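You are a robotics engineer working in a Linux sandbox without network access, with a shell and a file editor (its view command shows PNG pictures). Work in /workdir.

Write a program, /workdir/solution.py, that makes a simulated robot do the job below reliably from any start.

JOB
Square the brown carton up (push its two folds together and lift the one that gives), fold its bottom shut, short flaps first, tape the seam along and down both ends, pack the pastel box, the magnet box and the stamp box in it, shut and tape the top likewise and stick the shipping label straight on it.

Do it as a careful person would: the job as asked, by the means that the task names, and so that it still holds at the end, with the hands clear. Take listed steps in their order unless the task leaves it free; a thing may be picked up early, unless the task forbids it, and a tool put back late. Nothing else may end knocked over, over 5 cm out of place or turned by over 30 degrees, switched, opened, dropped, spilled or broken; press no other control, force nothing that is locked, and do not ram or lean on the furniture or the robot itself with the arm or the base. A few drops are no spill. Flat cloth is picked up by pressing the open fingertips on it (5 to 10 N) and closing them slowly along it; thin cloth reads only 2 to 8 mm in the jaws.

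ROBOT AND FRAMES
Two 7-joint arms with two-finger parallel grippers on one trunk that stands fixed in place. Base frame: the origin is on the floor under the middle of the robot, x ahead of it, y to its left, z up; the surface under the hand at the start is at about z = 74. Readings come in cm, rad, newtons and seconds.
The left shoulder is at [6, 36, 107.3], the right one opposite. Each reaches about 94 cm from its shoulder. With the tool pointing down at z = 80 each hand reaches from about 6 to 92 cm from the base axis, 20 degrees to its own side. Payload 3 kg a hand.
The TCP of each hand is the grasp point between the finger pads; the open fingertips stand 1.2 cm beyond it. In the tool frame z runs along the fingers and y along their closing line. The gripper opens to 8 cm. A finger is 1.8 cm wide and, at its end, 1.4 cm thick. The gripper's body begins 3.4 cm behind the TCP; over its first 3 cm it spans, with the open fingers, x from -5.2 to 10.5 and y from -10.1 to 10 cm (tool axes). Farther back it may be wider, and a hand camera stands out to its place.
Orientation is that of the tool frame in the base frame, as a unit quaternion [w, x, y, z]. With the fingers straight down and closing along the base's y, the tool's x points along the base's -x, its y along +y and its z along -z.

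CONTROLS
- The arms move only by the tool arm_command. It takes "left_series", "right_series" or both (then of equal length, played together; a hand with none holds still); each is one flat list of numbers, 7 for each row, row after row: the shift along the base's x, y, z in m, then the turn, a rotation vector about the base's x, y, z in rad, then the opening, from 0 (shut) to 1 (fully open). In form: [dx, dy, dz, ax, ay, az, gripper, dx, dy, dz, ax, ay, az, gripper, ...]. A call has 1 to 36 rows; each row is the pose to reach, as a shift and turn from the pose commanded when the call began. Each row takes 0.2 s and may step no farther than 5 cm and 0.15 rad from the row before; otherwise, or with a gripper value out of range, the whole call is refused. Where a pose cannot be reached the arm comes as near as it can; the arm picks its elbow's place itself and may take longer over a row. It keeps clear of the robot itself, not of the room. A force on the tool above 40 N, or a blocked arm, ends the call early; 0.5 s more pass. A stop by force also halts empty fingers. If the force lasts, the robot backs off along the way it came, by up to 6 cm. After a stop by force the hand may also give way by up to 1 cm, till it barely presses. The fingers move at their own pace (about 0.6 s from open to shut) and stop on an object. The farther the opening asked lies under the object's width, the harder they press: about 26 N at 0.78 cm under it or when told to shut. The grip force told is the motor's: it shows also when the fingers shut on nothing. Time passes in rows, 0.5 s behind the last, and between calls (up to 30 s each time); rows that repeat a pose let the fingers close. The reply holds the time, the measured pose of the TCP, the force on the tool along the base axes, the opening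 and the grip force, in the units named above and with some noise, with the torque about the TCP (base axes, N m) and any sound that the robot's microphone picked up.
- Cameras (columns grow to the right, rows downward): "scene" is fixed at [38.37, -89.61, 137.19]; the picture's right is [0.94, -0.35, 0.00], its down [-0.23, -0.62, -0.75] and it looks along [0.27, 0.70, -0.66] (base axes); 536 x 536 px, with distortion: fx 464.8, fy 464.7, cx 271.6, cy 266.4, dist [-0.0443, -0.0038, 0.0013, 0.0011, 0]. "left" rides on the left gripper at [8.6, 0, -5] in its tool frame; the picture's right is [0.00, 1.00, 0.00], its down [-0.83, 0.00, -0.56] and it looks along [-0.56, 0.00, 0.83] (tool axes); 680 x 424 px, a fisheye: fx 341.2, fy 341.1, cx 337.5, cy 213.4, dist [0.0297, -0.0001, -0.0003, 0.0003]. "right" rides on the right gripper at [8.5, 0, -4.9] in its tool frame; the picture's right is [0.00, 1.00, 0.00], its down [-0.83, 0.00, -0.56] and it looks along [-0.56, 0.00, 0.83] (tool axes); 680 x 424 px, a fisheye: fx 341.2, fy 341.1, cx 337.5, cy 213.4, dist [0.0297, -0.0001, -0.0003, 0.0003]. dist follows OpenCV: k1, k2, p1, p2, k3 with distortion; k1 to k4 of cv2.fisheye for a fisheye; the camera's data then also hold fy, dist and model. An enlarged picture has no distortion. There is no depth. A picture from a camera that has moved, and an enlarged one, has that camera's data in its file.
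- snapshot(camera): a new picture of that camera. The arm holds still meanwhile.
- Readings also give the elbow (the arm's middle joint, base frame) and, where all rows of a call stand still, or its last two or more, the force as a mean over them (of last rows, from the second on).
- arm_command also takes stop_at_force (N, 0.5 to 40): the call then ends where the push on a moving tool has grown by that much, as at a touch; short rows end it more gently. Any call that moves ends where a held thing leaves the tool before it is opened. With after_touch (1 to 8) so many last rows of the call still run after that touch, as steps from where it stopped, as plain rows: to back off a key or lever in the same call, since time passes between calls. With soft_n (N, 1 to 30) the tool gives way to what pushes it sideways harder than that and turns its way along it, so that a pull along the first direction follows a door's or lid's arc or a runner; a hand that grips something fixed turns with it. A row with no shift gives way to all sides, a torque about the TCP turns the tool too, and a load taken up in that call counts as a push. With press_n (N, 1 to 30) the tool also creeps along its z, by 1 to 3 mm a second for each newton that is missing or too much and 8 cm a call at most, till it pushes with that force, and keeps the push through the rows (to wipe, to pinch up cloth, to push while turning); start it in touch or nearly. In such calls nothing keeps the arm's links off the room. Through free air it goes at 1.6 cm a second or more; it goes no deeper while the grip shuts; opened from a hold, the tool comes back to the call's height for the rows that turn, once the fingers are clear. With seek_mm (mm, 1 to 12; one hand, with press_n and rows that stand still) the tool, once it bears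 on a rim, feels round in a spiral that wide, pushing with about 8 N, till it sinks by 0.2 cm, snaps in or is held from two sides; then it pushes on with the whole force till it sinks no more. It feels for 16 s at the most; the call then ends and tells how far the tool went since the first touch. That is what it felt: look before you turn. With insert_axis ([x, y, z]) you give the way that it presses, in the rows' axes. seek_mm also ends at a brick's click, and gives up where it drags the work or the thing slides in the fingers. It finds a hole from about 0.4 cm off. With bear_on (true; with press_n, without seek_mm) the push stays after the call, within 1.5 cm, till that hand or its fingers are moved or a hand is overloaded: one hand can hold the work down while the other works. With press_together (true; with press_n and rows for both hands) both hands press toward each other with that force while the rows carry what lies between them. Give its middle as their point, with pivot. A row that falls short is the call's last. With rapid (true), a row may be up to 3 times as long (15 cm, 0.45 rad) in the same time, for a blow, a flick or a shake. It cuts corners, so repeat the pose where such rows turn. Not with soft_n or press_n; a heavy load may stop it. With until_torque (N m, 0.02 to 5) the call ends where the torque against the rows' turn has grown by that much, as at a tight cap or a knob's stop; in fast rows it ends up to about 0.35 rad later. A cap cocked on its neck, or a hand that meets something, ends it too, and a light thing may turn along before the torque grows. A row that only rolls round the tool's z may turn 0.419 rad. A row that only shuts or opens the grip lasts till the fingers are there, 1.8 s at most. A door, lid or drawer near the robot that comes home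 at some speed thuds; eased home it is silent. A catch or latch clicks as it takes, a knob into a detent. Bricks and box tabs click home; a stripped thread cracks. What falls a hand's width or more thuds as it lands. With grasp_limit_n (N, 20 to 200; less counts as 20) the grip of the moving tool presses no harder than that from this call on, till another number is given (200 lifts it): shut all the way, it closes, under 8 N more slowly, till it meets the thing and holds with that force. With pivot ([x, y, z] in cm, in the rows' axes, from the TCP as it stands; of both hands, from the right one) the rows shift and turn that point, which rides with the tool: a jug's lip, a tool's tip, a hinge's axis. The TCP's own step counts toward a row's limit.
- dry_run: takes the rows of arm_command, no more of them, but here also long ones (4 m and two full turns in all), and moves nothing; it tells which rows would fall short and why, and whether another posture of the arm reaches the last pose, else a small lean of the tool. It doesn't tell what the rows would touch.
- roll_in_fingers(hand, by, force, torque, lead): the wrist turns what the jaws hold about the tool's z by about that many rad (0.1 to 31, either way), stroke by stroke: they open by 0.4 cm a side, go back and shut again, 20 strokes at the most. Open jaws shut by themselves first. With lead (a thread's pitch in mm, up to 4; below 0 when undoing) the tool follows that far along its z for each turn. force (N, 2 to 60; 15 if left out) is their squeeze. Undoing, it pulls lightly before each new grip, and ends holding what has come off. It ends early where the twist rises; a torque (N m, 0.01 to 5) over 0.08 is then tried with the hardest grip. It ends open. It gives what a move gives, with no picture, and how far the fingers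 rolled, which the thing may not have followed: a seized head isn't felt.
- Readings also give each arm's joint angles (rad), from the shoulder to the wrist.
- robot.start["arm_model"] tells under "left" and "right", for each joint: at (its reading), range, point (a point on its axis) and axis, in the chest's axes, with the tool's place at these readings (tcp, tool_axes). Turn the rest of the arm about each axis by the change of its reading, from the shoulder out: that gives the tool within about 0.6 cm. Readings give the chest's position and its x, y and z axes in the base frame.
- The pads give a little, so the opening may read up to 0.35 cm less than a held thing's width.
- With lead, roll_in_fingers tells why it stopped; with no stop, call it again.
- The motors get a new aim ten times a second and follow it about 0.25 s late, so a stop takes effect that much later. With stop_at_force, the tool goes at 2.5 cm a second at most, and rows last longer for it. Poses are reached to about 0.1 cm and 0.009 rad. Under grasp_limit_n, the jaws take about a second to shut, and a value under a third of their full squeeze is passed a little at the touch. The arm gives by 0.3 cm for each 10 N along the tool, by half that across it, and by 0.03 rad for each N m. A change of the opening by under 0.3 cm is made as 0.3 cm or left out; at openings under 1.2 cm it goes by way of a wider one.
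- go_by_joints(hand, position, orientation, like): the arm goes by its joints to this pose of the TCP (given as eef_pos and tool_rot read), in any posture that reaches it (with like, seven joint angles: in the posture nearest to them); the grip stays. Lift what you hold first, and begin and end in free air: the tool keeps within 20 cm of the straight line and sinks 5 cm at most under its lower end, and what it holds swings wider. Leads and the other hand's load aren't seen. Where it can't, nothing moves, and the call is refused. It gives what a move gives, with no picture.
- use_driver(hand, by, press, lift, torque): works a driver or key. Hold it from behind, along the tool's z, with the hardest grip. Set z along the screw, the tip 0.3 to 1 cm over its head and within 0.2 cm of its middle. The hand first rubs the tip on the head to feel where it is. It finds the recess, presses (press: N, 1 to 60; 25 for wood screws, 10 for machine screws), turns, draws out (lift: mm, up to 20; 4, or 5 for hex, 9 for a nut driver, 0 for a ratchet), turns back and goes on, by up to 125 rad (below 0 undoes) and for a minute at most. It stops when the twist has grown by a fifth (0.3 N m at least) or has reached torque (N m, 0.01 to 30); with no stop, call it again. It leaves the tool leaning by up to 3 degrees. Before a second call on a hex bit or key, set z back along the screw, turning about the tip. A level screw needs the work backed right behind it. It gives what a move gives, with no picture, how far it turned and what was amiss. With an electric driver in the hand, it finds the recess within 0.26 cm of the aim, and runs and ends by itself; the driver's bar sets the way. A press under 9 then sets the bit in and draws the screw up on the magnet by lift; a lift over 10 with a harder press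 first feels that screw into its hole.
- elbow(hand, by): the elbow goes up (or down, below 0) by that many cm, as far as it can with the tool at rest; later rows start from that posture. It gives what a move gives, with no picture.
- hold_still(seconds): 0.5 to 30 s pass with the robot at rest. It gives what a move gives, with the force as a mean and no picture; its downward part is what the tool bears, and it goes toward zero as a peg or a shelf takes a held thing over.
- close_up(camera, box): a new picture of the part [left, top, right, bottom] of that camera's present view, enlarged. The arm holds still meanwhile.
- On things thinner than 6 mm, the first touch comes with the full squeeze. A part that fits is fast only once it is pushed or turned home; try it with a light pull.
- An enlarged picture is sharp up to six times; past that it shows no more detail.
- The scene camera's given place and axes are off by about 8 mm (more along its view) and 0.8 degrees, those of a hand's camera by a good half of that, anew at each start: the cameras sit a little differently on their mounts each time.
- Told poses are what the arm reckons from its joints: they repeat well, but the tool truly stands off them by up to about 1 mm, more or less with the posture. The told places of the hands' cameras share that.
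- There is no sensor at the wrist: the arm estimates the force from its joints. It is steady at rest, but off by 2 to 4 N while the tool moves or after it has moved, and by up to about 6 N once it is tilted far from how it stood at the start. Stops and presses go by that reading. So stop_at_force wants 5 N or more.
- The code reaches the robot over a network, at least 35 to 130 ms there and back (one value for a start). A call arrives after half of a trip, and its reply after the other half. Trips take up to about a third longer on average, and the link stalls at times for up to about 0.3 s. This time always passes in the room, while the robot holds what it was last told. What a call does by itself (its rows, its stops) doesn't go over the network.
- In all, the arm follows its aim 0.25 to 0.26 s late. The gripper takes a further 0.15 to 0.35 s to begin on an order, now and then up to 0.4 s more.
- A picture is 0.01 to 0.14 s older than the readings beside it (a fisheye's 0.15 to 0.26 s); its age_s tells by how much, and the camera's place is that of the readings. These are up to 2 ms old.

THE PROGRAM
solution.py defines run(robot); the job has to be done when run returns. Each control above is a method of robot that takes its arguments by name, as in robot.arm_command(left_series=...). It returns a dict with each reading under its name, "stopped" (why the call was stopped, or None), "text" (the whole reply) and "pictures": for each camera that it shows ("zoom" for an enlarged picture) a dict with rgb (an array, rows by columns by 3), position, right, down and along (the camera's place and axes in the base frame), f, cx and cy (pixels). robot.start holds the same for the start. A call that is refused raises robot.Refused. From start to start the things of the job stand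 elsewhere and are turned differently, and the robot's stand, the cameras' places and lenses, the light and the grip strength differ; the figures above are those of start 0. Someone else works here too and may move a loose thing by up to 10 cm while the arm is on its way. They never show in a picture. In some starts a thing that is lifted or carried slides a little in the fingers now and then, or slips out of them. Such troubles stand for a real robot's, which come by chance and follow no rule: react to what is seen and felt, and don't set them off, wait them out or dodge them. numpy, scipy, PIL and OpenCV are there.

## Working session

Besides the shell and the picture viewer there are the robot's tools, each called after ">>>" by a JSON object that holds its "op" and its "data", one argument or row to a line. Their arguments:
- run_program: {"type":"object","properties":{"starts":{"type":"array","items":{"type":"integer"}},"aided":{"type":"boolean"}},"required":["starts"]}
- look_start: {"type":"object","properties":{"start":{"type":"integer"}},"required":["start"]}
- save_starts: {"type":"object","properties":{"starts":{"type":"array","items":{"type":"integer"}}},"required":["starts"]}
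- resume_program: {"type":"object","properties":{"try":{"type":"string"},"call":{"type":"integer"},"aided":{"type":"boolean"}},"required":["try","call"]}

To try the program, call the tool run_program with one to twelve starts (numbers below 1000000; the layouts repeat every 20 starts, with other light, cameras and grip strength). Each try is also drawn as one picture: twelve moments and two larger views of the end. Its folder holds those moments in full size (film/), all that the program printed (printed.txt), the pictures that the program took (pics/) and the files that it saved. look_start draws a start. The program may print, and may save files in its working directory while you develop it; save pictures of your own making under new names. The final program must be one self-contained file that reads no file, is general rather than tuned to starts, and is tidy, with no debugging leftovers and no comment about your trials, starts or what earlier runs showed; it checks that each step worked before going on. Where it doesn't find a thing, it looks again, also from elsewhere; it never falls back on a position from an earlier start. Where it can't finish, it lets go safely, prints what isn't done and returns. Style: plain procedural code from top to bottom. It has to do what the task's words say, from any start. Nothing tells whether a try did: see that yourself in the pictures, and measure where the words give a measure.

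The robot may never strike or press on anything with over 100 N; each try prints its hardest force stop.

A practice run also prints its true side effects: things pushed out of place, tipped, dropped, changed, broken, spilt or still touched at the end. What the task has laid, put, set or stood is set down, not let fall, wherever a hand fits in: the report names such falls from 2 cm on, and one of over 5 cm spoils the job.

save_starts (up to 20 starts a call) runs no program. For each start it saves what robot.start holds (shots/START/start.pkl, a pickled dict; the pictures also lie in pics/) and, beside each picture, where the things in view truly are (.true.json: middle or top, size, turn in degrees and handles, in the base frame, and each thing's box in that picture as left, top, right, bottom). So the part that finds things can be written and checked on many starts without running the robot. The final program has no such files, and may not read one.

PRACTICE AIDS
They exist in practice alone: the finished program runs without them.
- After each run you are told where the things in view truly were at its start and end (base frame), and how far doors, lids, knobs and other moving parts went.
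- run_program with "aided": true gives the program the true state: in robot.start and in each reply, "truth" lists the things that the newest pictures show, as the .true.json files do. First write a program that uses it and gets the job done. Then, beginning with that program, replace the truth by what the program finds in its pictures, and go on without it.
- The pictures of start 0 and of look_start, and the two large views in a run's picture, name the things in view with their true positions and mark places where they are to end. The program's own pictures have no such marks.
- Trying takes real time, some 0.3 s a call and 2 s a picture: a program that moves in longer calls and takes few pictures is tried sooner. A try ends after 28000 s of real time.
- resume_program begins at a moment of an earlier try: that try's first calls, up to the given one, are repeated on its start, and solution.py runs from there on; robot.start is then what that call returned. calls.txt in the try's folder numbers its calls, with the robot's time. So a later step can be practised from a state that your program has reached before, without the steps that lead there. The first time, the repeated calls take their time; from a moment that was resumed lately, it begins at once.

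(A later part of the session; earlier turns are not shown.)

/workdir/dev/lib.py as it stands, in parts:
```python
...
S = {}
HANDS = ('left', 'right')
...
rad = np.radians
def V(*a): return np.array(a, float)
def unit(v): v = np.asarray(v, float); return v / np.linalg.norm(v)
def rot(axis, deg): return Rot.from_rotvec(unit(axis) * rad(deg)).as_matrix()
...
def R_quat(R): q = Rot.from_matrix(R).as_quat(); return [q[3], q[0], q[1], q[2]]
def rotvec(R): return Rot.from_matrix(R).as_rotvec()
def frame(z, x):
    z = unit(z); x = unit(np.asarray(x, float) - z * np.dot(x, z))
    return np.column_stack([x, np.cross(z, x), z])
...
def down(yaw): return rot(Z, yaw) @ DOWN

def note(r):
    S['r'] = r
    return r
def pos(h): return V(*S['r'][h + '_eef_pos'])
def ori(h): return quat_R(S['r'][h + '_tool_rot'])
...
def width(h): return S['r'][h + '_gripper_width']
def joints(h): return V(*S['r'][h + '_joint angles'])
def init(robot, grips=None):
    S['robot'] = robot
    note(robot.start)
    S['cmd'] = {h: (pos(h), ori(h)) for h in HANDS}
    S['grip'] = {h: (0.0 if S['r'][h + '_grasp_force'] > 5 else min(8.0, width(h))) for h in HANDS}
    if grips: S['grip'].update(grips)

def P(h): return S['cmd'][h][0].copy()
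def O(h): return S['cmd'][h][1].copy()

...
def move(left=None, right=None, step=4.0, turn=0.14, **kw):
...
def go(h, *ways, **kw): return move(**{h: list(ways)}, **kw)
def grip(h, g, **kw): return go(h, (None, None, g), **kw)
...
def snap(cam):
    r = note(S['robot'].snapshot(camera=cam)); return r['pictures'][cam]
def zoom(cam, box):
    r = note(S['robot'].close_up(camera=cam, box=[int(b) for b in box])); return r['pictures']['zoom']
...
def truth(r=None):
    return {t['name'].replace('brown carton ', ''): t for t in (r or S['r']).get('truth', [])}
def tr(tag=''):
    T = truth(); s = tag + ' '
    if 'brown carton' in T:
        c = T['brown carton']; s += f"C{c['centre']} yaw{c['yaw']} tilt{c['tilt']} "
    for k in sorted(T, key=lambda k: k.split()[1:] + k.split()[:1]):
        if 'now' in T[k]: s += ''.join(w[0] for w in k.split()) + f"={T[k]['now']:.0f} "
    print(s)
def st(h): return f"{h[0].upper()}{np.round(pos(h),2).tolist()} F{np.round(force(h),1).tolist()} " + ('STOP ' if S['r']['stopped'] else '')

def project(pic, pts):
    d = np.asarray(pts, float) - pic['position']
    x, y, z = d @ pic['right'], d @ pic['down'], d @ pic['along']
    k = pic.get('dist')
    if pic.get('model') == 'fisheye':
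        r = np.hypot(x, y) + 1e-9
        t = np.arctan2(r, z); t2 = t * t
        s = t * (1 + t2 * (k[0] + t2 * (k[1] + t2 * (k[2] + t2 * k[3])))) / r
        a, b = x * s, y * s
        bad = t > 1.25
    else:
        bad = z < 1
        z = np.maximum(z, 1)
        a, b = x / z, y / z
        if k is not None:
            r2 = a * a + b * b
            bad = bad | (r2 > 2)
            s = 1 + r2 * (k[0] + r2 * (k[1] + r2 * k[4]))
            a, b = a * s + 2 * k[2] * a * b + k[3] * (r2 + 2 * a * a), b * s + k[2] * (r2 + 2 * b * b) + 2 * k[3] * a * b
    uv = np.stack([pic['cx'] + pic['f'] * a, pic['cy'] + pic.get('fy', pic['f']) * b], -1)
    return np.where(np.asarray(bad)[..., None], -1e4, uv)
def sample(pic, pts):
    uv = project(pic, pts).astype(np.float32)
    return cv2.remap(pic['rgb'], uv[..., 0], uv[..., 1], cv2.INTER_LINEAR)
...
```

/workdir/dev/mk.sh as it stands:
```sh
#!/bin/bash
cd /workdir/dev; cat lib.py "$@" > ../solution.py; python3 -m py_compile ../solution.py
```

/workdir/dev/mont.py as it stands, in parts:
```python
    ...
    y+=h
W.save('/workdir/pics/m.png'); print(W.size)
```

>>> {"op": "run_program", "data": {
  "starts": [12],
  "aided": true
}}

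```text
start 12: the program ran to its end; ended at 12 s after 10 calls; force stops 0; side effects: parcel gun is still touched; picture: runs/010_start12/film.png
truly, at the start (base frame, cm): brown carton middle [45.3, -21.1, 74.2], turned -91.0 degrees; pastel box middle [35.9, 8.7, 75.3], turned -77.0 degrees; brown carton inside top [40.8, -21.0, 81.8], turned -91.0 degrees; magnet box middle [46.0, -1.3, 75.6], turned 80.0 degrees; stamp box middle [59.0, -2.4, 75.8], turned 85.0 degrees; shipping label middle [51.2, 12.8, 81.5], turned -90.0 degrees; brown carton back top flap middle [53.8, -36.3, 75.1], turned to 0.0 degrees (shut 90.0, open 0.0); brown carton back wall middle [44.9, -36.1, 75.1], turned to 178.0 degrees (shut 90.0, open 0.0); carton leaflet middle [76.6, -24.3, 87.3], turned -90.0 degrees; brown carton right wall middle [44.9, -39.6, 74.4], turned to 2.0 degrees (shut 90.0, open 0.0); brown carton front top flap middle [54.1, -21.3, 74.2], turned to 0.0 degrees (shut 90.0, open 0.0); brown carton left top flap middle [53.8, -17.8, 74.8], turned to 0.0 degrees (shut 90.0, open 0.0); label feeder middle [53.8, 12.8, 77.7], turned -90.0 degrees; brown carton left wall middle [45.3, -17.6, 74.8], turned to 2.0 degrees (shut 90.0, open 0.0); brown carton back bottom flap middle [36.1, -35.9, 75.1], turned to 0.0 degrees (shut 90.0, open 0.0); brown carton right bottom flap middle [36.4, -39.4, 74.4], turned to -0.0 degrees (shut 90.0, open 0.0)
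truly, at the end (base frame, cm): brown carton middle [45.3, -21.1, 74.2], turned -91.0 degrees; pastel box middle [35.9, 8.7, 75.3], turned -77.0 degrees; brown carton inside top [40.8, -21.0, 81.8], turned -91.0 degrees; magnet box middle [46.0, -1.3, 75.6], turned 80.0 degrees; stamp box middle [59.0, -2.4, 75.8], turned 85.0 degrees; shipping label middle [51.2, 12.8, 81.5], turned -90.0 degrees; red tape gun middle [47.9, -60.6, 86.9], turned 10.0 degrees; brown carton right wall middle [44.9, -39.6, 74.4], turned to 2.0 degrees (shut 90.0, open 0.0); brown carton right bottom flap middle [36.4, -39.4, 74.4], turned to -0.0 degrees (shut 90.0, open 0.0); brown carton right top flap middle [53.4, -39.8, 74.4], turned to -0.0 degrees (shut 90.0, open 0.0); brown carton back wall middle [44.9, -36.1, 75.1], turned to 178.0 degrees (shut 90.0, open 0.0); brown carton back bottom flap middle [36.1, -35.9, 75.1], turned to 0.0 degrees (shut 90.0, open 0.0); brown carton back top flap middle [53.8, -36.3, 75.1], turned to 0.0 degrees (shut 90.0, open 0.0); label feeder middle [53.8, 12.8, 77.7], turned -90.0 degrees; brown carton left bottom flap middle [36.8, -17.4, 74.8], turned to 0.0 degrees (shut 90.0, open 0.0); brown carton left wall middle [45.3, -17.6, 74.8], turned to 2.0 degrees (shut 90.0, open 0.0)
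truly, parts that move: brown carton back top flap turns from 90 (shut) to 0 (open) degrees: 0 at the start, 0 to 0 on the way, 0 at the end; brown carton back wall turns from 90 (shut) to 0 (open) degrees: 178 at the start, 178 to 178 on the way, 178 at the end; brown carton right wall turns from 90 (shut) to 0 (open) degrees: 2 at the start, 2 to 2 on the way, 2 at the end; brown carton front top flap turns from 90 (shut) to 0 (open) degrees: 0 at the start, 0 to 0 on the way, 0 at the end; brown carton left top flap turns from 90 (shut) to 0 (open) degrees: 0 at the start, 0 to 0 on the way, 0 at the end; brown carton left wall turns from 90 (shut) to 0 (open) degrees: 2 at the start, 2 to 2 on the way, 2 at the end; brown carton back bottom flap turns from 90 (shut) to 0 (open) degrees: 0 at the start, 0 to 0 on the way, 0 at the end; brown carton right bottom flap turns from 90 (shut) to 0 (open) degrees: -0 at the start, -0 to -0 on the way, -0 at the end
R[42.26, -63.31, 76.9] F[-1.4, 1.0, -0.2] 
t=7.7 L p=[40.8, 4.6, 105.5] e=[0.0, -0.0, 0.0] F=[-1.1, 0.0, 0.5] w=8.00 R p=[42.2, -63.3, 76.9] e=[-0.0, 0.0, -0.0] F=[-1.2, 1.0, -0.7] w=2.19  right joints allow a turn about the tool's z of: [3.665, -3.665] 33.9
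{'name': 'red tape gun', 'centre': [47.9, -60.6, 76.9], 'size': [30.7, 12.5, 5.8], 'yaw': 10.0, 'tilt': 0, 'foot_top_z': [74.0, 79.8], 'handles': [[39.0, -63.9, 76.9]]}
R[42.23, -63.35, 86.84] F[0.1, 1.0, -5.0]  [-0.24, 0.35, -0.08] 2.19
{'name': 'red tape gun', 'centre': [47.9, -60.6, 86.9], 'size': [30.7, 12.5, 5.8], 'yaw': 10.0, 'tilt': 0, 'foot_top_z': [83.9, 89.8], 'handles': [[39.0, -63.9, 86.9]]}
{'name': 'red tape gun', 'centre': [47.9, -60.6, 86.9], 'size': [30.7, 12.5, 5.8], 'yaw': 10.0, 'tilt': 0, 'foot_top_z': [83.9, 89.8], 'handles': [[39.0, -63.9, 86.9]]}
```

```bash
cd /workdir/dev; cat > util.py <<'EOF'
from lib import *
import json,glob
def load(f):
    c=json.load(open(f[:-4]+'.json'))
    for k in ('position','right','down','along'): c[k]=np.array(c[k])
    c['rgb']=np.ascontiguousarray(cv2.imread(f)[...,::-1]); return c
def save(im,f='/workdir/pics/m.png'): cv2.imwrite(f,np.ascontiguousarray(im[...,::-1]))
def rect(pic,o,a,b,ra,rb,res,grid=1):
    """columns along a, rows along -b"""
    A=np.arange(ra[0],ra[1],res); B=np.arange(rb[1],rb[0],-res)
    im=np.ascontiguousarray(sample(pic,o+A[None,:,None]*a+B[:,None,None]*b))
    if grid:
        for u in range(int(np.ceil(ra[0])),int(ra[1])+1,grid):
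            for v in range(int(np.ceil(rb[0])),int(rb[1])+1,grid):
                big=(u%5==0 and v%5==0)
                cv2.circle(im,(int(round((u-ra[0])/res)),int(round((rb[1]-v)/res))),2 if big else 1,(255,0,255) if big else (0,0,255),-1)
                if big: cv2.putText(im,f'{u},{v}',(int((u-ra[0])/res)+3,int((rb[1]-v)/res)-3),0,0.35,(0,255,0),1)
    return im
EOF
python3 -c "
from util import *
fs=sorted(glob.glob('../runs/010_start12/pics/*zoom.png'))
c=V(47.9,-60.6,76.9); G=rot(Z,10)
a=rect(load(fs[0]),c+Z*2.4,G[:,0],G[:,1],(7,17),(-8,4),0.022)
b=rect(load(fs[1]),c+Z*2.0,G[:,0],G[:,1],(-17,17),(-8,8),0.0293)
h=min(a.shape[0],b.shape[0])
save(np.hstack([b[:h],a[:h]]))
"
```

```text
(no output)
```

View /workdir/pics/m.png

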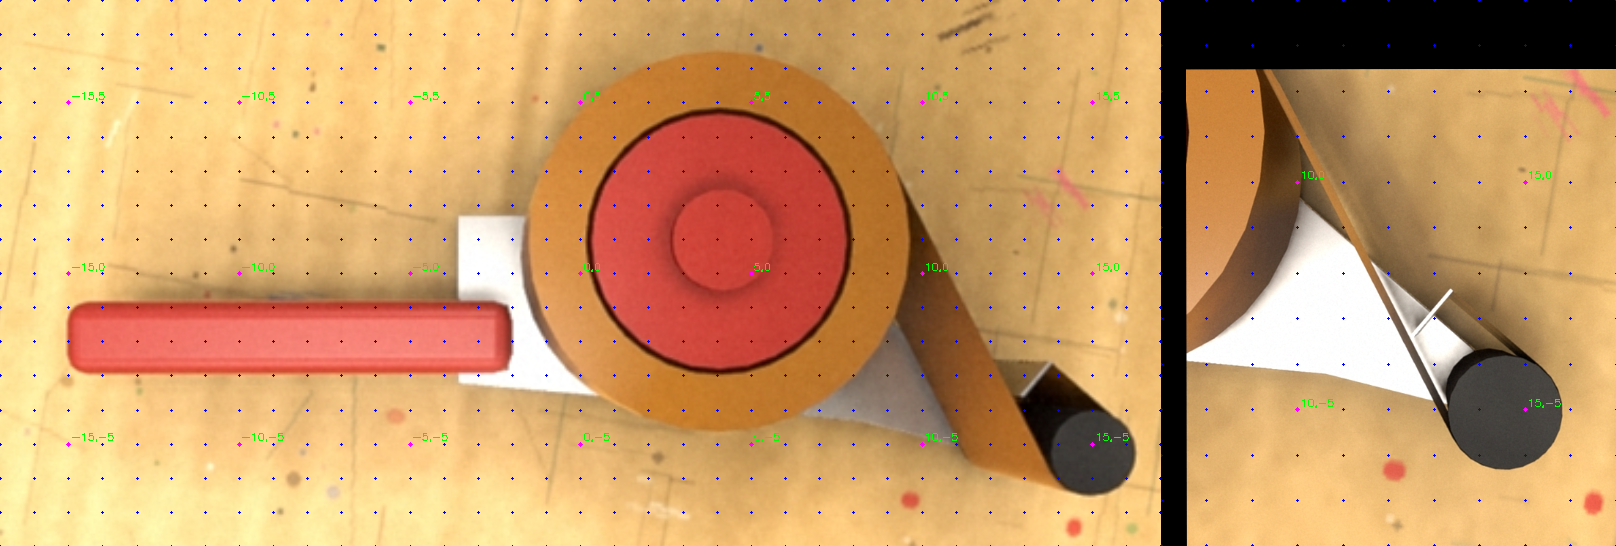

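```bash
cd /workdir/dev; cat > e2.py <<'EOF'
TABLE=74.0
def fold_poses(xc,sB,zB,af,ar,tl,trr,sq):
    A=V(xc,sB+22*np.cos(rad(af)),zB+22*np.sin(rad(af))); C=V(xc,sB-15*np.cos(rad(ar)),zB+15*np.sin(rad(ar)))
    th=af+ar; u=unit(A-C)
    bis=V(0,np.cos(rad((af-ar)/2)),np.sin(rad((af-ar)/2)))
    out=0.35*np.sin(rad(th/2))
    RL=rot(X,-tl)@down(-90); RR=rot(X,trr)@down(90)
    pl=A+bis*out-u*sq-RL@V(-0.92,0,0.9); pr=C-bis*out+u*sq-RR@V(-0.92,0,0.55)
    return (pl,RL),(pr,RR)
def run(robot):
    init(robot)
    tr(st('left')+st('right'))
    sB=(P('left')[1]+P('right')[1])/2-3.5; xc=45
    steps=[(0,2,0,0,0.55,0),(6,0,0,0,0.55,0),(12,0,0,0,0.5,0),(18,6,0,0,0.3,0),(24,16,0,0,0.2,0.3),(32,28,0,5,0.2,0.6),(45,45,5,12,0.15,0.8),(54,54,9,16,0.15,0.8),(62.5,62.5,14,20,0.15,0.8),(56,56,11,18,0.1,0.5),(51,51,8,16,0.1,0.2),(66,36,-7,28,0.1,0.2),(80,22,-18,34,0.1,0.2),(88,13,-22,38,0.1,0.2)]
    for af,ar,tl,trr,sq,up in steps:
        l,r=fold_poses(xc,sB,TABLE+0.35+up,af,ar,tl,trr,sq)
        move(left=[l],right=[r],step=1.0)
        T=truth(); c=T.get('brown carton',{})
        print(af,ar,st('left'),st('right'),c.get('tilt'),[T[k]['now'] for k in T if 'wall' in k][:2])
        if S['r']['stopped']: break
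        if af==62.5: snap('scene')
    move(left=[(P('left')+V(0,2,2),)],right=[(P('right')+V(0,-2.5,0),)],step=0.5); snap('scene'); tr()
    note(robot.hold_still(seconds=10)); tr()
EOF
./mk.sh e2.py
```

```text
(no output)
```

>>> {"op": "resume_program", "data": {
  "try": "runs/008_start12",
  "call": 6,
  "aided": true
}}

```text
start 12: the program ran to its end; ended at 43 s after 18 calls; force stops 0; side effects: parcel gun is still touched; picture: runs/011_start12/film.png
truly, at the start (base frame, cm): brown carton middle [45.3, -21.1, 74.2], turned -91.0 degrees; pastel box middle [35.9, 8.7, 75.3], turned -77.0 degrees; brown carton inside top [40.8, -21.0, 81.8], turned -91.0 degrees; magnet box middle [46.0, -1.3, 75.6], turned 80.0 degrees; stamp box middle [59.0, -2.4, 75.8], turned 85.0 degrees; shipping label middle [51.2, 12.8, 81.5], turned -90.0 degrees; brown carton back top flap middle [53.8, -36.3, 75.1], turned to 0.0 degrees (shut 90.0, open 0.0); brown carton back wall middle [44.9, -36.1, 75.1], turned to 178.0 degrees (shut 90.0, open 0.0); carton leaflet middle [76.6, -24.3, 87.3], turned -90.0 degrees; brown carton right wall middle [44.9, -39.6, 74.4], turned to 2.0 degrees (shut 90.0, open 0.0); brown carton front top flap middle [54.1, -21.3, 74.2], turned to 0.0 degrees (shut 90.0, open 0.0); brown carton left top flap middle [53.8, -17.8, 74.8], turned to 0.0 degrees (shut 90.0, open 0.0); label feeder middle [53.8, 12.8, 77.7], turned -90.0 degrees; brown carton left wall middle [45.3, -17.6, 74.8], turned to 2.0 degrees (shut 90.0, open 0.0); brown carton back bottom flap middle [36.1, -35.9, 75.1], turned to 0.0 degrees (shut 90.0, open 0.0); brown carton right bottom flap middle [36.4, -39.4, 74.4], turned to -0.0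 degrees (shut 90.0, open 0.0)
truly, at the end (base frame, cm): brown carton middle [45.2, -24.2, 83.0], turned -90.0 degrees; pastel box middle [35.9, 8.7, 75.3], turned -77.0 degrees; brown carton inside top [40.8, -30.3, 87.6], turned -90.0 degrees; magnet box middle [46.0, -1.3, 75.6], turned 80.0 degrees; stamp box middle [59.0, -2.4, 75.8], turned 85.0 degrees; shipping label middle [51.2, 12.8, 81.5], turned -90.0 degrees; brown carton left wall middle [45.2, -25.2, 92.0], turned to 52.5 degrees (shut 90.0, open 0.0); brown carton back wall middle [45.3, -39.5, 83.2], turned to 127.5 degrees (shut 90.0, open 0.0); brown carton left bottom flap middle [36.7, -25.2, 92.0], turned to 0.0 degrees (shut 90.0, open 0.0); brown carton left top flap middle [53.7, -25.1, 92.0], turned to 0.0 degrees (shut 90.0, open 0.0); red tape gun middle [48.0, -60.9, 76.9], turned 11.0 degrees; brown carton right wall middle [45.3, -38.6, 74.2], turned to 52.5 degrees (shut 90.0, open 0.0); brown carton back bottom flap middle [36.4, -39.6, 83.2], turned to 0.0 degrees (shut 90.0, open 0.0); brown carton back top flap middle [54.2, -39.5, 83.2], turned to 0.0 degrees (shut 90.0, open 0.0); brown carton right bottom flap middle [36.8, -38.6, 74.2], turned to 0.1 degrees (shut 90.0, open 0.0); brown carton right top flap middle [53.8, -38.5, 74.2], turned to 0.0 degrees (shut 90.0, open 0.0)
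truly, parts that move: brown carton back top flap turns from 90 (shut) to 0 (open) degrees: 0 at the start, 0 to 0 on the way, 0 at the end; brown carton back wall turns from 90 (shut) to 0 (open) degrees: 178 at the start, 53.7 to 178 on the way, 127.5 at the end; brown carton right wall turns from 90 (shut) to 0 (open) degrees: 2 at the start, 2 to 126.3 on the way, 52.5 at the end; brown carton front top flap turns from 90 (shut) to 0 (open) degrees: 0 at the start, 0 to 0 on the way, 0 at the end; brown carton left top flap turns from 90 (shut) to 0 (open) degrees: 0 at the start, 0 to 0 on the way, 0 at the end; brown carton left wall turns from 90 (shut) to 0 (open) degrees: 2 at the start, 2 to 126.3 on the way, 52.5 at the end; brown carton back bottom flap turns from 90 (shut) to 0 (open) degrees: 0 at the start, 0 to 0 on the way, 0 at the end; brown carton right bottom flap turns from 90 (shut) to 0 (open) degrees: -0 at the start, -0 to 0.1 on the way, 0.1 at the end
L[44.93, -8.87, 75.36] F[-1.1, 0.3, 0.1] STOP R[45.04, -47.64, 75.45] F[0.2, -3.2, 0.3] STOP  C[45.4, -20.8, 74.2] yaw-90.0 tilt0 bbf=0 fbf=0 lbf=0 rbf=-0 btf=0 ltf=0 rtf=-0 bw=178 lw=2 rw=2 
0 2 L[45.01, -8.92, 75.34] F[-3.1, 12.6, 5.5]  R[44.95, -47.64, 75.4] F[1.1, -15.2, 1.2]  0 [2.0, 2.0]
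6 0 L[45.03, -8.94, 77.29] F[-2.4, 13.6, -2.1]  R[44.92, -47.6, 75.23] F[-0.5, -15.4, 9.1]  3 [2.0, 2.0]
12 0 L[45.03, -9.12, 79.56] F[-3.0, 19.2, -1.3]  R[44.93, -47.63, 75.23] F[-5.4, -12.8, 15.3]  7 [2.0, 2.0]
18 6 L[45.01, -9.87, 81.97] F[-2.4, 10.1, -0.9]  R[44.94, -47.64, 76.36] F[-0.2, -7.7, -1.7]  17 [22.7, 22.7]
24 16 L[44.98, -10.73, 84.42] F[-1.5, 4.4, -1.8]  R[44.89, -47.12, 79.17] F[1.1, -4.9, -1.6]  24 [40.8, 40.8]
32 28 L[44.99, -12.19, 87.46] F[-1.6, 3.1, -1.8]  R[44.9, -45.95, 82.41] F[0.0, -2.4, -2.4]  32 [61.9, 61.9]
45 45 L[45.01, -15.15, 91.49] F[-0.9, 1.5, -2.1]  R[44.87, -43.43, 85.97] F[-0.2, -1.0, -2.2]  45 [91.5, 91.5]
54 54 L[45.03, -17.7, 93.64] F[-2.2, 1.6, -1.0]  R[44.85, -41.74, 87.53] F[-0.5, -0.8, -3.0]  54 [109.7, 109.7]
62.5 62.5 L[44.99, -20.32, 95.29] F[-2.0, 2.0, -2.2]  R[44.9, -39.92, 88.64] F[-1.2, -0.7, -2.0]  62 [126.3, 126.3]
56 56 L[45.05, -18.16, 93.78] F[-1.2, -0.1, -0.8]  R[44.91, -41.43, 87.46] F[-0.9, -0.5, -0.9]  56 [112.7, 112.7]
51 51 L[45.0, -16.71, 92.41] F[-0.3, 1.2, -0.3]  R[44.85, -42.44, 86.43] F[-0.5, -0.5, -0.9]  51 [103.1, 103.1]
66 36 L[45.07, -21.82, 95.74] F[-1.0, 0.4, -1.2]  R[44.86, -45.12, 83.34] F[0.2, -0.1, -1.1]  66 [102.8, 102.8]
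80 22 L[44.95, -26.92, 97.41] F[-1.1, 0.6, 0.7]  R[44.85, -46.92, 79.96] F[-2.5, 0.5, -0.9]  80 [101.2, 101.2]
88 13 L[44.97, -26.95, 97.38] F[0.3, 1.2, 3.9]  R[44.88, -47.07, 79.36] F[-1.6, -0.5, -0.9]  81 [98.8, 98.8]
 C[45.2, -24.2, 83.0] yaw-90.0 tilt52 bbf=0 lbf=0 rbf=0 btf=0 ltf=0 rtf=0 bw=128 lw=52 rw=52 
 C[45.2, -24.2, 83.0] yaw-90.0 tilt52 bbf=0 lbf=0 rbf=0 btf=0 ltf=0 rtf=0 bw=128 lw=52 rw=52
```

```bash
cd /workdir/dev; cat >> lib.py <<'EOF'
def goj(h, p, R, like=None):
    kw = {} if like is None else {'like': [float(v) for v in like]}
    r = note(S['robot'].go_by_joints(hand=h, position=[float(v) for v in p], orientation=[float(v) for v in R_quat(R)], **kw))
    S['cmd'][h] = (pos(h), ori(h)) if r['stopped'] else (V(*p), R)
    return r
def trf(*names):
    T = truth()
    print(' '.join(f"{''.join(w[0] for w in k.split())}:{T[k]['centre']}{T[k].get('now','')}" for k in sorted(T) if any(n in k for n in names)))
def jt(h): return np.round(joints(h),2).tolist()
def msg(): return ' | '.join(l for l in S['r']['text'].split('\n') if not l.startswith(('clock', 'left_', 'right_', 'chest')) and 'joints allow' not in l and 'stops so far' not in l)[:300]
EOF
cat > e2.py <<'EOF'
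TABLE=74.0
def fold_poses(xc,sB,zB,af,ar,tl,trr,sq):
    A=V(xc,sB+22*np.cos(rad(af)),zB+22*np.sin(rad(af))); C=V(xc,sB-15*np.cos(rad(ar)),zB+15*np.sin(rad(ar)))
    th=af+ar; u=unit(A-C)
    bis=V(0,np.cos(rad((af-ar)/2)),np.sin(rad((af-ar)/2)))
    out=0.35*np.sin(rad(th/2))
    RL=rot(X,-tl)@down(-90); RR=rot(X,trr)@down(90)
    pl=A+bis*out-u*sq-RL@V(-0.92,0,0.9); pr=C-bis*out+u*sq-RR@V(-0.92,0,0.55)
    return (pl,RL),(pr,RR)
def run(robot):
    init(robot)
    sB=(P('left')[1]+P('right')[1])/2-3.5; xc=45
    steps=[(3,0,0,0,0.6,0.1),(6,0,0,0,0.6,0.15),(13,0,0,0,0.6,0.15),(18,6,0,0,0.3,0.1),(24,16,0,0,0.2,0.2),(32,28,0,5,0.2,0.2),(45,45,5,12,0.15,0.2),(54,54,9,16,0.15,0.2),(62.5,62.5,14,20,0.15,0.2),(50,58,11,16,0.15,0.0),(36,54,11,12,0.15,0.0),(22,54,13,10,0.15,0.0),(10,56,15,8,0.15,0.0),(2,58,15,8,0.15,0.1)]
    L,Rr=zip(*[fold_poses(xc,sB,TABLE+0.35+up,af,ar,tl,trr,sq) for af,ar,tl,trr,sq,up in steps])
    move(left=L[:9],right=Rr[:9],step=1.0); tr(st('left')+st('right'))
    for l,r in zip(L[9:],Rr[9:]):
        move(left=[l],right=[r],step=1.0); tr(st('left')+st('right'))
    move(left=[(P('left')+V(0,1.5,0.5),),(P('left')+V(0,6,20),)],right=[(P('right')+V(0,-5,-2),),(P('right')+V(0,-12,12),)],step=2); snap('scene'); tr(); trf('back','front')
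EOF
./mk.sh e2.py
```

```text
(no output)
```

>>> {"op": "resume_program", "data": {
  "try": "runs/008_start12",
  "call": 6,
  "aided": true
}}

```text
start 12: the program ran to its end; ended at 30 s after 8 calls; force stops 0; side effects: none; picture: runs/012_start12/film.png
truly, at the start (base frame, cm): brown carton middle [45.3, -21.1, 74.2], turned -91.0 degrees; pastel box middle [35.9, 8.7, 75.3], turned -77.0 degrees; brown carton inside top [40.8, -21.0, 81.8], turned -91.0 degrees; magnet box middle [46.0, -1.3, 75.6], turned 80.0 degrees; stamp box middle [59.0, -2.4, 75.8], turned 85.0 degrees; shipping label middle [51.2, 12.8, 81.5], turned -90.0 degrees; brown carton back top flap middle [53.8, -36.3, 75.1], turned to 0.0 degrees (shut 90.0, open 0.0); brown carton back wall middle [44.9, -36.1, 75.1], turned to 178.0 degrees (shut 90.0, open 0.0); carton leaflet middle [76.6, -24.3, 87.3], turned -90.0 degrees; brown carton right wall middle [44.9, -39.6, 74.4], turned to 2.0 degrees (shut 90.0, open 0.0); brown carton front top flap middle [54.1, -21.3, 74.2], turned to 0.0 degrees (shut 90.0, open 0.0); brown carton left top flap middle [53.8, -17.8, 74.8], turned to 0.0 degrees (shut 90.0, open 0.0); label feeder middle [53.8, 12.8, 77.7], turned -90.0 degrees; brown carton left wall middle [45.3, -17.6, 74.8], turned to 2.0 degrees (shut 90.0, open 0.0); brown carton back bottom flap middle [36.1, -35.9, 75.1], turned to 0.0 degrees (shut 90.0, open 0.0); brown carton right bottom flap middle [36.4, -39.4, 74.4], turned to -0.0 degrees (shut 90.0, open 0.0)
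truly, at the end (base frame, cm): brown carton middle [45.3, -21.1, 74.2], turned -90.0 degrees; magnet box middle [46.0, -1.3, 75.6], turned 80.0 degrees; stamp box middle [59.0, -2.4, 75.8], turned 85.0 degrees; shipping label middle [51.2, 12.8, 81.5], turned -90.0 degrees; brown carton left wall middle [45.3, -13.3, 81.1], turned to 62.5 degrees (shut 90.0, open 0.0); brown carton left bottom flap middle [36.8, -13.4, 81.1], turned to 0.0 degrees (shut 90.0, open 0.0); brown carton left top flap middle [53.8, -13.3, 81.1], turned to 0.0 degrees (shut 90.0, open 0.0); red tape gun middle [47.9, -60.6, 76.9], turned 10.0 degrees; brown carton right wall middle [45.3, -35.7, 80.9], turned to 62.5 degrees (shut 90.0, open 0.0); label feeder middle [53.8, 12.8, 77.7], turned -90.0 degrees; brown carton right bottom flap middle [36.8, -35.7, 80.9], turned to -0.0 degrees (shut 90.0, open 0.0); brown carton back wall middle [45.3, -28.0, 87.9], turned to 117.5 degrees (shut 90.0, open 0.0); brown carton right top flap middle [53.8, -35.7, 80.9], turned to 0.0 degrees (shut 90.0, open 0.0); brown carton back bottom flap middle [36.4, -28.0, 87.9], turned to 0.0 degrees (shut 90.0, open 0.0); brown carton back top flap middle [54.2, -28.0, 87.9], turned to 0.0 degrees (shut 90.0, open 0.0); brown carton front bottom flap middle [36.4, -21.1, 74.2], turned to 0.1 degrees (shut 90.0, open 0.0)
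truly, parts that move: brown carton back top flap turns from 90 (shut) to 0 (open) degrees: 0 at the start, 0 to 0 on the way, 0 at the end; brown carton back wall turns from 90 (shut) to 0 (open) degrees: 178 at the start, 53.5 to 178 on the way, 117.5 at the end; brown carton right wall turns from 90 (shut) to 0 (open) degrees: 2 at the start, 2 to 126.5 on the way, 62.5 at the end; brown carton front top flap turns from 90 (shut) to 0 (open) degrees: 0 at the start, 0 to 0 on the way, 0 at the end; brown carton left top flap turns from 90 (shut) to 0 (open) degrees: 0 at the start, 0 to 0 on the way, 0 at the end; brown carton left wall turns from 90 (shut) to 0 (open) degrees: 2 at the start, 2 to 126.5 on the way, 62.5 at the end; brown carton back bottom flap turns from 90 (shut) to 0 (open) degrees: 0 at the start, 0 to 0 on the way, 0 at the end; brown carton right bottom flap turns from 90 (shut) to 0 (open) degrees: -0 at the start, -0 to -0 on the way, -0 at the end
L[45.01, -20.34, 94.67] F[-0.9, 2.6, -0.2] R[44.92, -39.96, 88.0] F[0.5, -1.8, -1.9]  C[45.3, -26.6, 83.9] yaw-92.0 tilt63 bbf=0 fbf=0 lbf=0 rbf=-0 btf=0 ftf=0 ltf=0 rtf=0 bw=54 lw=126 rw=126 
L[45.01, -16.35, 91.85] F[-0.6, 0.8, -0.6] R[44.91, -40.94, 87.35] F[-0.9, -0.7, -0.6]  C[45.4, -24.7, 82.5] yaw-91.0 tilt50 bbf=0 fbf=0 lbf=0 rbf=-0 btf=0 ftf=0 ltf=0 rtf=0 bw=71 lw=109 rw=109 
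L[45.02, -12.82, 87.95] F[-1.0, -0.8, 0.2] R[44.88, -41.67, 86.81] F[-0.4, 1.0, -1.0]  C[45.3, -23.0, 80.5] yaw-91.0 tilt35 bbf=0 fbf=0 lbf=0 rbf=-0 btf=0 ftf=0 ltf=0 rtf=0 bw=88 lw=92 rw=92 
L[44.98, -10.22, 83.24] F[-1.7, -1.4, -0.1] R[44.87, -41.69, 86.79] F[-1.2, 1.3, -1.4]  C[45.3, -21.0, 74.2] yaw-90.0 tilt0 bbf=0 fbf=-0 lbf=0 rbf=-0 btf=0 ftf=-0 ltf=0 rtf=0 bw=115 lw=65 rw=65 
L[45.02, -9.0, 78.79] F[-0.2, -0.5, 0.3] R[44.89, -41.16, 87.15] F[-0.5, -1.2, -1.1]  C[45.3, -21.0, 74.2] yaw-90.0 tilt0 bbf=0 fbf=-0 lbf=0 rbf=-0 btf=0 ftf=-0 ltf=0 rtf=0 bw=116 lw=64 rw=64 
L[45.03, -8.73, 75.84] F[0.4, 1.3, 1.2] R[44.88, -40.7, 87.54] F[-0.7, -0.4, -1.4]  C[45.3, -21.1, 74.2] yaw-90.0 tilt0 bbf=0 fbf=0 lbf=0 rbf=-0 btf=0 ftf=0 ltf=0 rtf=0 bw=118 lw=62 rw=62 
 C[45.3, -21.1, 74.2] yaw-90.0 tilt0 bbf=0 fbf=0 lbf=0 rbf=-0 btf=0 ftf=0 ltf=0 rtf=0 bw=118 lw=62 rw=62 
bbf:[36.4, -28.0, 87.9]0.0 btf:[54.2, -28.0, 87.9]0.0 bw:[45.3, -28.0, 87.9]117.5 fbf:[36.4, -21.1, 74.2]0.1 ftf:[54.2, -21.1, 74.2]0.0
```

```bash
cd /workdir/dev; cat > kin.py <<'EOF'
from lib import *
import pickle
AM=pickle.load(open('/workdir/shots/0/start.pkl','rb'))['arm_model']
CH=V(0,0,107.3)
def _r(a,t):
    K=np.array([[0,-a[2],a[1]],[a[2],0,-a[0]],[-a[1],a[0],0]]); return np.eye(3)+np.sin(t)*K+(1-np.cos(t))*K@K
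MD={h:dict(at=V(*AM[h]['at']),pt=np.array(AM[h]['point'])+CH,ax=np.array([unit(a) for a in AM[h]['axis']]),tcp=V(*AM[h]['tcp'])+CH,R=np.array(AM[h]['tool_axes']).T,rng=np.array(AM[h]['range'])) for h in HANDS}
def fk(h,q):
    m=MD[h]; R=np.eye(3); t=np.zeros(3); pts=[]; axs=[]
    for i in range(7):
        pts.append(R@m['pt'][i]+t); axs.append(R@m['ax'][i])
        Ri=_r(m['ax'][i],q[i]-m['at'][i]); t=R@(m['pt'][i]-Ri@m['pt'][i])+t; R=R@Ri
    return R@m['tcp']+t,R@m['R'],np.array(pts),np.array(axs)
def ik(h,p,R,q0,it=60,null=0.05):
    q=V(*q0); rng=MD[h]['rng']; mid=rng.mean(1); half=(rng[:,1]-rng[:,0])/2
    for k in range(it):
        pp,RR,pts,axs=fk(h,q)
        e=np.r_[(p-pp)/30,rotvec(R@RR.T)]
        J=np.vstack([np.cross(axs,pp-pts).T/30,axs.T])
        Ji=J.T@np.linalg.inv(J@J.T+1e-3*np.eye(6))
        g=-((q-mid)/half)**5
        d=Ji@e+(np.eye(7)-np.linalg.pinv(J)@J)@g*(null if k<it-8 else 0)
        n=np.abs(d).max()
        q=np.clip(q+d*min(1,0.3/max(n,1e-9)),rng[:,0],rng[:,1])
        if n<1e-4: break
    pp,RR,pts,axs=fk(h,q)
    return q,np.linalg.norm(p-pp)+30*np.linalg.norm(rotvec(R@RR.T))
HOME={'left':V(0.6,0.4,0.1,1.7,0,1.0,0.6),'right':V(0.1,0.1,0,2.1,0,1.0,0.1)}
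def follow(h,poses,q0=None,show=True):
    q=HOME[h] if q0 is None else q0; res=[]
    p0,R0,_,_=fk(h,q)
    for w in poses:
        p,R=w[0],w[1]
        a=rotvec(R@R0.T); n=int(max(1,np.linalg.norm(p-p0)/4,np.linalg.norm(a)/0.15)); worst=0; mm=9
        for k in range(1,n+1):
            q,e=ik(h,p0+(p-p0)*k/n,Rot.from_rotvec(a*k/n).as_matrix()@R0,q,it=20); worst=max(worst,e)
            rng=MD[h]['rng']; mm=min(mm,np.minimum(q-rng[:,0],rng[:,1]-q).min())
        _,_,pts,_=fk(h,q)
        if show: print(h[0],np.round(p,0),'q',np.round(q,2),f'err {worst:.1f} margin {mm:.2f} wrist',np.round(pts[4],0),'elbow',np.round(pts[3],0))
        res.append((q,worst,mm,pts)); p0,R0=p,R
    return res
EOF
cat > k1.py <<'EOF'
from kin import *
for xm,y,xs in [(33.6,-20.5,50),(55,-25,66)]:
  for a in (20,35):
    z=V(np.cos(rad(a)),-np.sin(rad(a)),0); R=frame(z,Y)
    print(xm,a)
    follow('left',[(V(xm,y+10,105),down(-60)),(V(xm,y,88)-6*z,R),(V(xm,y,88),R),(V(xs-8,y,102),rot(Y,45)@R),(V(xs,y,98.5),rot(Y,90)@R),(V(xs-14,y+6,98.5),rot(Y,90)@R)])
EOF
python3 k1.py
```

```text
33.6 20
l [ 34. -10. 105.] q [ 0.72  0.    0.32  2.12 -0.    1.02 -0.01] err 0.0 margin 0.91 wrist [ 29.  -3. 126.] elbow [ 10.  29. 139.]
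l [ 28. -18.  88.] q [ 1.2   0.59  0.3   2.24 -2.07  1.56  1.2 ] err 0.0 margin 0.76 wrist [10. -8. 96.] elbow [ 12.  13. 129.]
l [ 34. -20.  88.] q [ 1.15  0.63  0.23  2.14 -2.16  1.47  1.17] err 0.0 margin 0.71 wrist [ 15. -10.  96.] elbow [ 14.  12. 128.]
l [ 42. -20. 102.] q [ 0.76  0.26  0.25  2.04 -1.43  0.44  0.5 ] err 0.0 margin 0.75 wrist [ 33.  -6. 117.] elbow [ 16.  24. 136.]
l [ 50. -20.  98.] q [ 0.29  0.58  0.68  1.72 -0.19  0.69 -0.61] err 0.0 margin 0.93 wrist [ 45.  -7. 115.] elbow [ 26.  25. 130.]
l [ 36. -14.  98.] q [ 0.09  0.19  0.93  2.26  0.08  0.47 -0.65] err 0.0 margin 0.77 wrist [ 31.  -1. 116.] elbow [ 16.  28. 137.]
33.6 35
l [ 34. -10. 105.] q [ 0.72  0.    0.32  2.12 -0.    1.02 -0.01] err 0.0 margin 0.91 wrist [ 29.  -3. 126.] elbow [ 10.  29. 139.]
l [ 29. -17.  88.] q [ 1.08  0.51  0.31  2.4  -2.41  1.48  1.29] err 0.0 margin 0.45 wrist [13. -3. 96.] elbow [ 14.  15. 131.]
l [ 34. -20.  88.] q [ 1.06  0.57  0.24  2.25 -2.48  1.38  1.27] err 0.0 margin 0.38 wrist [18. -6. 96.] elbow [ 16.  14. 130.]
l [ 42. -20. 102.] q [ 0.71  0.28  0.23  1.99 -2.01  0.18  1.  ] err 0.0 margin 0.40 wrist [ 37.  -5. 117.] elbow [ 17.  24. 135.]
l [ 50. -20.  98.] q [-0.07  0.78  1.05  1.86 -0.46  0.42 -0.51] err 0.0 margin 0.58 wrist [ 46.  -2. 111.] elbow [ 32.  31. 127.]
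l [ 36. -14.  98.] q [-0.37  0.5   1.32  2.38 -0.43  0.17 -0.37] err 0.0 margin 0.66 wrist [ 33.   4. 111.] elbow [ 25.  35. 134.]
55 20
l [ 55. -15. 105.] q [ 0.62  0.54  0.25  1.38 -0.13  1.24 -0.17] err 0.0 margin 1.19 wrist [ 49.  -8. 126.] elbow [ 24.  21. 130.]
l [ 49. -23.  88.] q [ 1.38  0.79 -0.32  1.81 -2.19  1.04  1.28] err 0.0 margin 0.67 wrist [ 31. -13.  96.] elbow [ 14.   9. 124.]
l [ 55. -25.  88.] q [ 1.3   0.9  -0.34  1.61 -2.21  0.94  1.24] err 0.0 margin 0.65 wrist [ 37. -15.  96.] elbow [ 17.   8. 121.]
l [ 58. -25. 102.] q [ 0.86  0.6  -0.02  1.57 -1.03  0.31  0.02] err 0.0 margin 0.71 wrist [ 47. -10. 114.] elbow [ 22.  17. 129.]
l [ 66. -25.  98.] q [ 0.65  1.25  0.39  0.4  -0.12  1.27 -0.82] err 0.8 margin 0.30 wrist [ 59. -12. 116.] elbow [ 30.  14. 110.]
l [ 52. -19.  98.] q [ 1.03  1.73  0.27  0.1  -0.19  2.59 -0.9 ] err 78.8 margin 0.00 wrist [ 41. -24.  92.] elbow [20.  9. 95.]
55 35
l [ 55. -15. 105.] q [ 0.62  0.54  0.25  1.38 -0.13  1.24 -0.17] err 0.0 margin 1.19 wrist [ 49.  -8. 126.] elbow [ 24.  21. 130.]
l [ 50. -22.  88.] q [ 1.25  0.72 -0.26  1.92 -2.63  1.04  1.48] err 0.0 margin 0.23 wrist [34. -9. 97.] elbow [ 16.  11. 126.]
l [ 55. -25.  88.] q [ 1.19  0.85 -0.27  1.68 -2.64  0.92  1.46] err 0.0 margin 0.23 wrist [ 39. -12.  97.] elbow [ 19.  10. 122.]
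l [ 58. -25. 102.] q [ 0.79  0.64 -0.05  1.56 -1.24 -0.04  0.19] err 0.0 margin 0.22 wrist [ 51.  -6. 112.] elbow [ 24.  18. 128.]
l [ 66. -25.  98.] q [ 0.28  1.14  0.88  0.97 -0.38  0.84 -0.78] err 0.0 margin 0.59 wrist [ 60.  -8. 112.] elbow [ 34.  21. 116.]
l [ 52. -19.  98.] q [-0.07  0.74  1.01  1.86 -0.34  0.43 -0.63] err 0.0 margin 0.75 wrist [ 47.  -1. 111.] elbow [ 31.  31. 128.]
```

```bash
cd /workdir/dev; cat ../runs/012_start12/calls.txt | tail -3; cat > e6.py <<'EOF'
TABLE=74.0
def run(robot):
    init(robot)
    a=30; z=V(np.cos(rad(a)),-np.sin(rad(a)),0); R=frame(z,Y)
    g=V(32.65+1.2,-20.0,87.9)
    move(left=[(V(32,-12,100),down(-60),3),(g-6*z,R,3),(g,R,3)],right=[(V(40,-50,110),down(90),3),(None,),(None,)]); print(st('left'),jt('left'),msg())
    grip('left',0); tr(st('left')+str(width('left')))
    xc,yc=50,-24
    th=62.5
    def gl(th): return V(xc+(15*np.sin(rad(th))+0.35)/2,yc+8-7.5*np.cos(rad(th)),TABLE+24.1)
    def gr(th): return V(xc-(15*np.sin(rad(th))+0.35)/2,yc-8+7.5*np.cos(rad(th)),TABLE+24.1)
    W=[]
    for f in range(15,91,15):
        p=g+(gl(th)-g)*f/90; p[2]=TABLE+24.1*np.sin(rad(f))+13.9*np.cos(rad(f))+2
        W.append((p,rot(Y,f)@R))
    go('left',*W,step=3); tr(st('left')); trf('wall')
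    go('left',(gl(th)+Z*0.1,),step=1); snap('scene'); tr(st('left')); trf('wall','front bottom')
    RR=rot(X,25)@down(90)
    go('right',(gr(th)-RR[:,2]*6,RR,4),(gr(th),RR,4)); print(st('right'),jt('right'),msg())
    grip('right',0); tr(st('right')+str(width('right')))
    for t in [90,120,140,160]:
        ts=np.linspace(th,t,5)[1:]; th=t
        move(left=[(gl(k)+Z*.4,) for k in ts],right=[(gr(k)+Z*.4,) for k in ts],step=2); tr(f"{t} "+st('left')+st('right'))
    snap('scene')
    ts=np.linspace(160,88,9)[1:]
    move(left=[(gl(k)+Z*.2,) for k in ts],right=[(gr(k)+Z*.2,) for k in ts],step=2); tr(f"{t} "+st('left')+st('right'))
    move(left=[(None,None,3)],right=[(None,None,3)])
    move(left=[(P('left')-O('left')[:,2]*8,)],right=[(P('right')-O('right')[:,2]*8,)]); snap('scene'); tr(); trf('wall')
EOF
./mk.sh e6.py
```

```text
12 26.0 s arm_command
13 29.4 s arm_command
14 29.5 s snapshot
```

>>> {"op": "resume_program", "data": {
  "try": "runs/012_start12",
  "call": 14,
  "aided": true
}}

```text
start 12: the program crashed; ended at 40 s after 5 calls; force stops 0; side effects: parcel back bottom is still touched; picture: runs/013_start12/film.png
truly, at the start (base frame, cm): brown carton middle [45.3, -21.1, 74.2], turned -91.0 degrees; pastel box middle [35.9, 8.7, 75.3], turned -77.0 degrees; brown carton inside top [40.8, -21.0, 81.8], turned -91.0 degrees; magnet box middle [46.0, -1.3, 75.6], turned 80.0 degrees; stamp box middle [59.0, -2.4, 75.8], turned 85.0 degrees; shipping label middle [51.2, 12.8, 81.5], turned -90.0 degrees; brown carton back top flap middle [53.8, -36.3, 75.1], turned to 0.0 degrees (shut 90.0, open 0.0); brown carton back wall middle [44.9, -36.1, 75.1], turned to 178.0 degrees (shut 90.0, open 0.0); carton leaflet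 middle [76.6, -24.3, 87.3], turned -90.0 degrees; brown carton right wall middle [44.9, -39.6, 74.4], turned to 2.0 degrees (shut 90.0, open 0.0); brown carton front top flap middle [54.1, -21.3, 74.2], turned to 0.0 degrees (shut 90.0, open 0.0); brown carton left top flap middle [53.8, -17.8, 74.8], turned to 0.0 degrees (shut 90.0, open 0.0); label feeder middle [53.8, 12.8, 77.7], turned -90.0 degrees; brown carton left wall middle [45.3, -17.6, 74.8], turned to 2.0 degrees (shut 90.0, open 0.0); brown carton back bottom flap middle [36.1, -35.9, 75.1], turned to 0.0 degrees (shut 90.0, open 0.0); brown carton right bottom flap middle [36.4, -39.4, 74.4], turned to -0.0 degrees (shut 90.0, open 0.0)
truly, at the end (base frame, cm): brown carton middle [42.6, -21.9, 86.7], turned -90.0 degrees; pastel box middle [35.9, 8.7, 75.3], turned -77.0 degrees; brown carton inside top [50.3, -21.8, 91.2], turned -90.0 degrees; magnet box middle [46.0, -1.3, 75.6], turned 80.0 degrees; stamp box middle [59.0, -2.4, 75.8], turned 85.0 degrees; brown carton back bottom flap middle [56.9, -27.5, 95.6], turned to -0.1 degrees (shut 90.0, open 0.0); brown carton left bottom flap middle [49.8, -13.5, 95.2], turned to 0.0 degrees (shut 90.0, open 0.0); brown carton back wall middle [56.9, -27.5, 86.7], turned to 112.3 degrees (shut 90.0, open 0.0); brown carton front bottom flap middle [42.6, -21.9, 95.5], turned to 0.1 degrees (shut 90.0, open 0.0); brown carton left wall middle [49.8, -13.5, 86.7], turned to 67.7 degrees (shut 90.0, open 0.0); brown carton right bottom flap middle [49.7, -35.8, 95.2], turned to -0.0 degrees (shut 90.0, open 0.0); brown carton right wall middle [49.8, -35.8, 86.7], turned to 67.7 degrees (shut 90.0, open 0.0); brown carton back top flap middle [57.0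, -27.5, 77.9], turned to 0.0 degrees (shut 90.0, open 0.0); brown carton left top flap middle [49.9, -13.5, 78.2], turned to 0.0 degrees (shut 90.0, open 0.0); brown carton front top flap middle [42.7, -21.9, 77.8], turned to 0.4 degrees (shut 90.0, open 0.0); carton leaflet middle [76.6, -24.3, 87.3], turned -90.0 degrees
truly, parts that move: brown carton back top flap turns from 90 (shut) to 0 (open) degrees: 0 at the start, 0 to 0 on the way, 0 at the end; brown carton back wall turns from 90 (shut) to 0 (open) degrees: 178 at the start, 53.5 to 178 on the way, 112.3 at the end; brown carton right wall turns from 90 (shut) to 0 (open) degrees: 2 at the start, 2 to 126.5 on the way, 67.7 at the end; brown carton front top flap turns from 90 (shut) to 0 (open) degrees: 0 at the start, 0 to 0.4 on the way, 0.4 at the end; brown carton left top flap turns from 90 (shut) to 0 (open) degrees: 0 at the start, 0 to 0 on the way, 0 at the end; brown carton left wall turns from 90 (shut) to 0 (open) degrees: 2 at the start, 2 to 126.5 on the way, 67.7 at the end; brown carton back bottom flap turns from 90 (shut) to 0 (open) degrees: 0 at the start, -1.7 to 0 on the way, -0.1 at the end; brown carton right bottom flap turns from 90 (shut) to 0 (open) degrees: -0 at the start, -0 to -0 on the way, -0 at the end
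L[33.87, -20.12, 87.91] F[1.2, -1.5, -0.1]  [0.98, 0.6, 0.34, 2.23, -2.41, 1.45, 1.21] 
L[33.87, -20.1, 87.91] F[0.7, -1.5, 0.0] 0.32 C[45.3, -21.1, 74.2] yaw-90.0 tilt0 bbf=-0 fbf=0 lbf=0 rbf=-0 btf=0 ftf=0 ltf=0 rtf=0 bw=117 lw=63 rw=63 
L[56.83, -19.54, 100.16] F[-0.9, 0.6, -0.7]  C[42.7, -22.0, 88.1] yaw-90.0 tilt88 bbf=-2 fbf=0 lbf=0 rbf=-0 btf=0 ftf=0 ltf=0 rtf=0 bw=112 lw=68 rw=68 
bw:[57.1, -27.4, 88.6]111.5 lw:[49.9, -13.5, 88.4]68.5 rw:[49.9, -35.9, 88.3]68.5
Traceback (most recent call last):
  File "solution.py", line 167, in run
    go('left',(gl(th)+Z*0.1,),step=1); snap('scene'); tr(st('left')); trf('wall','front bottom')
                                                         ~~^^^^^^^^
  File "solution.py", line 110, in st
    def st(h): return f"{h[0].upper()}{np.round(pos(h),2).tolist()} F{np.round(force(h),1).tolist()} " + ('STOP ' if S['r']['stopped'] else '')
                                                ~~~^^^
  File "solution.py", line 24, in pos
    def pos(h): return V(*S['r'][h + '_eef_pos'])
                          ~~~~~~^^^^^^^^^^^^^^^^
KeyError: 'left_eef_pos'
```

```bash
cd /workdir/dev; python3 - <<'EOF'
s=open('lib.py').read()
s=s.replace("    S['r'] = r\n","    S['r'] = {**S.get('r', {}), **r}\n")
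open('lib.py','w').write(s)
s=open('e6.py').read()
i=s.index("    move(left=[(V(32"); j=s.index("    xc,yc=")
s=s[:i]+s[j:]
i=s.index("    W=[]"); j=s.index("    RR=rot")
s=s[:i]+s[j:]
s=s.replace("gr(th)-RR[:,2]*6,RR,4),(gr(th),RR,4)","gr(67.7)-RR[:,2]*6,RR,4),(gr(67.7),RR,4)").replace("th=62.5","th=65")
open('e7.py','w').write(s)
EOF
./mk.sh e7.py; tail -3 ../runs/013_start12/calls.txt
```

```text
17 39.0 s arm_command
18 40.0 s arm_command
19 40.1 s snapshot
```

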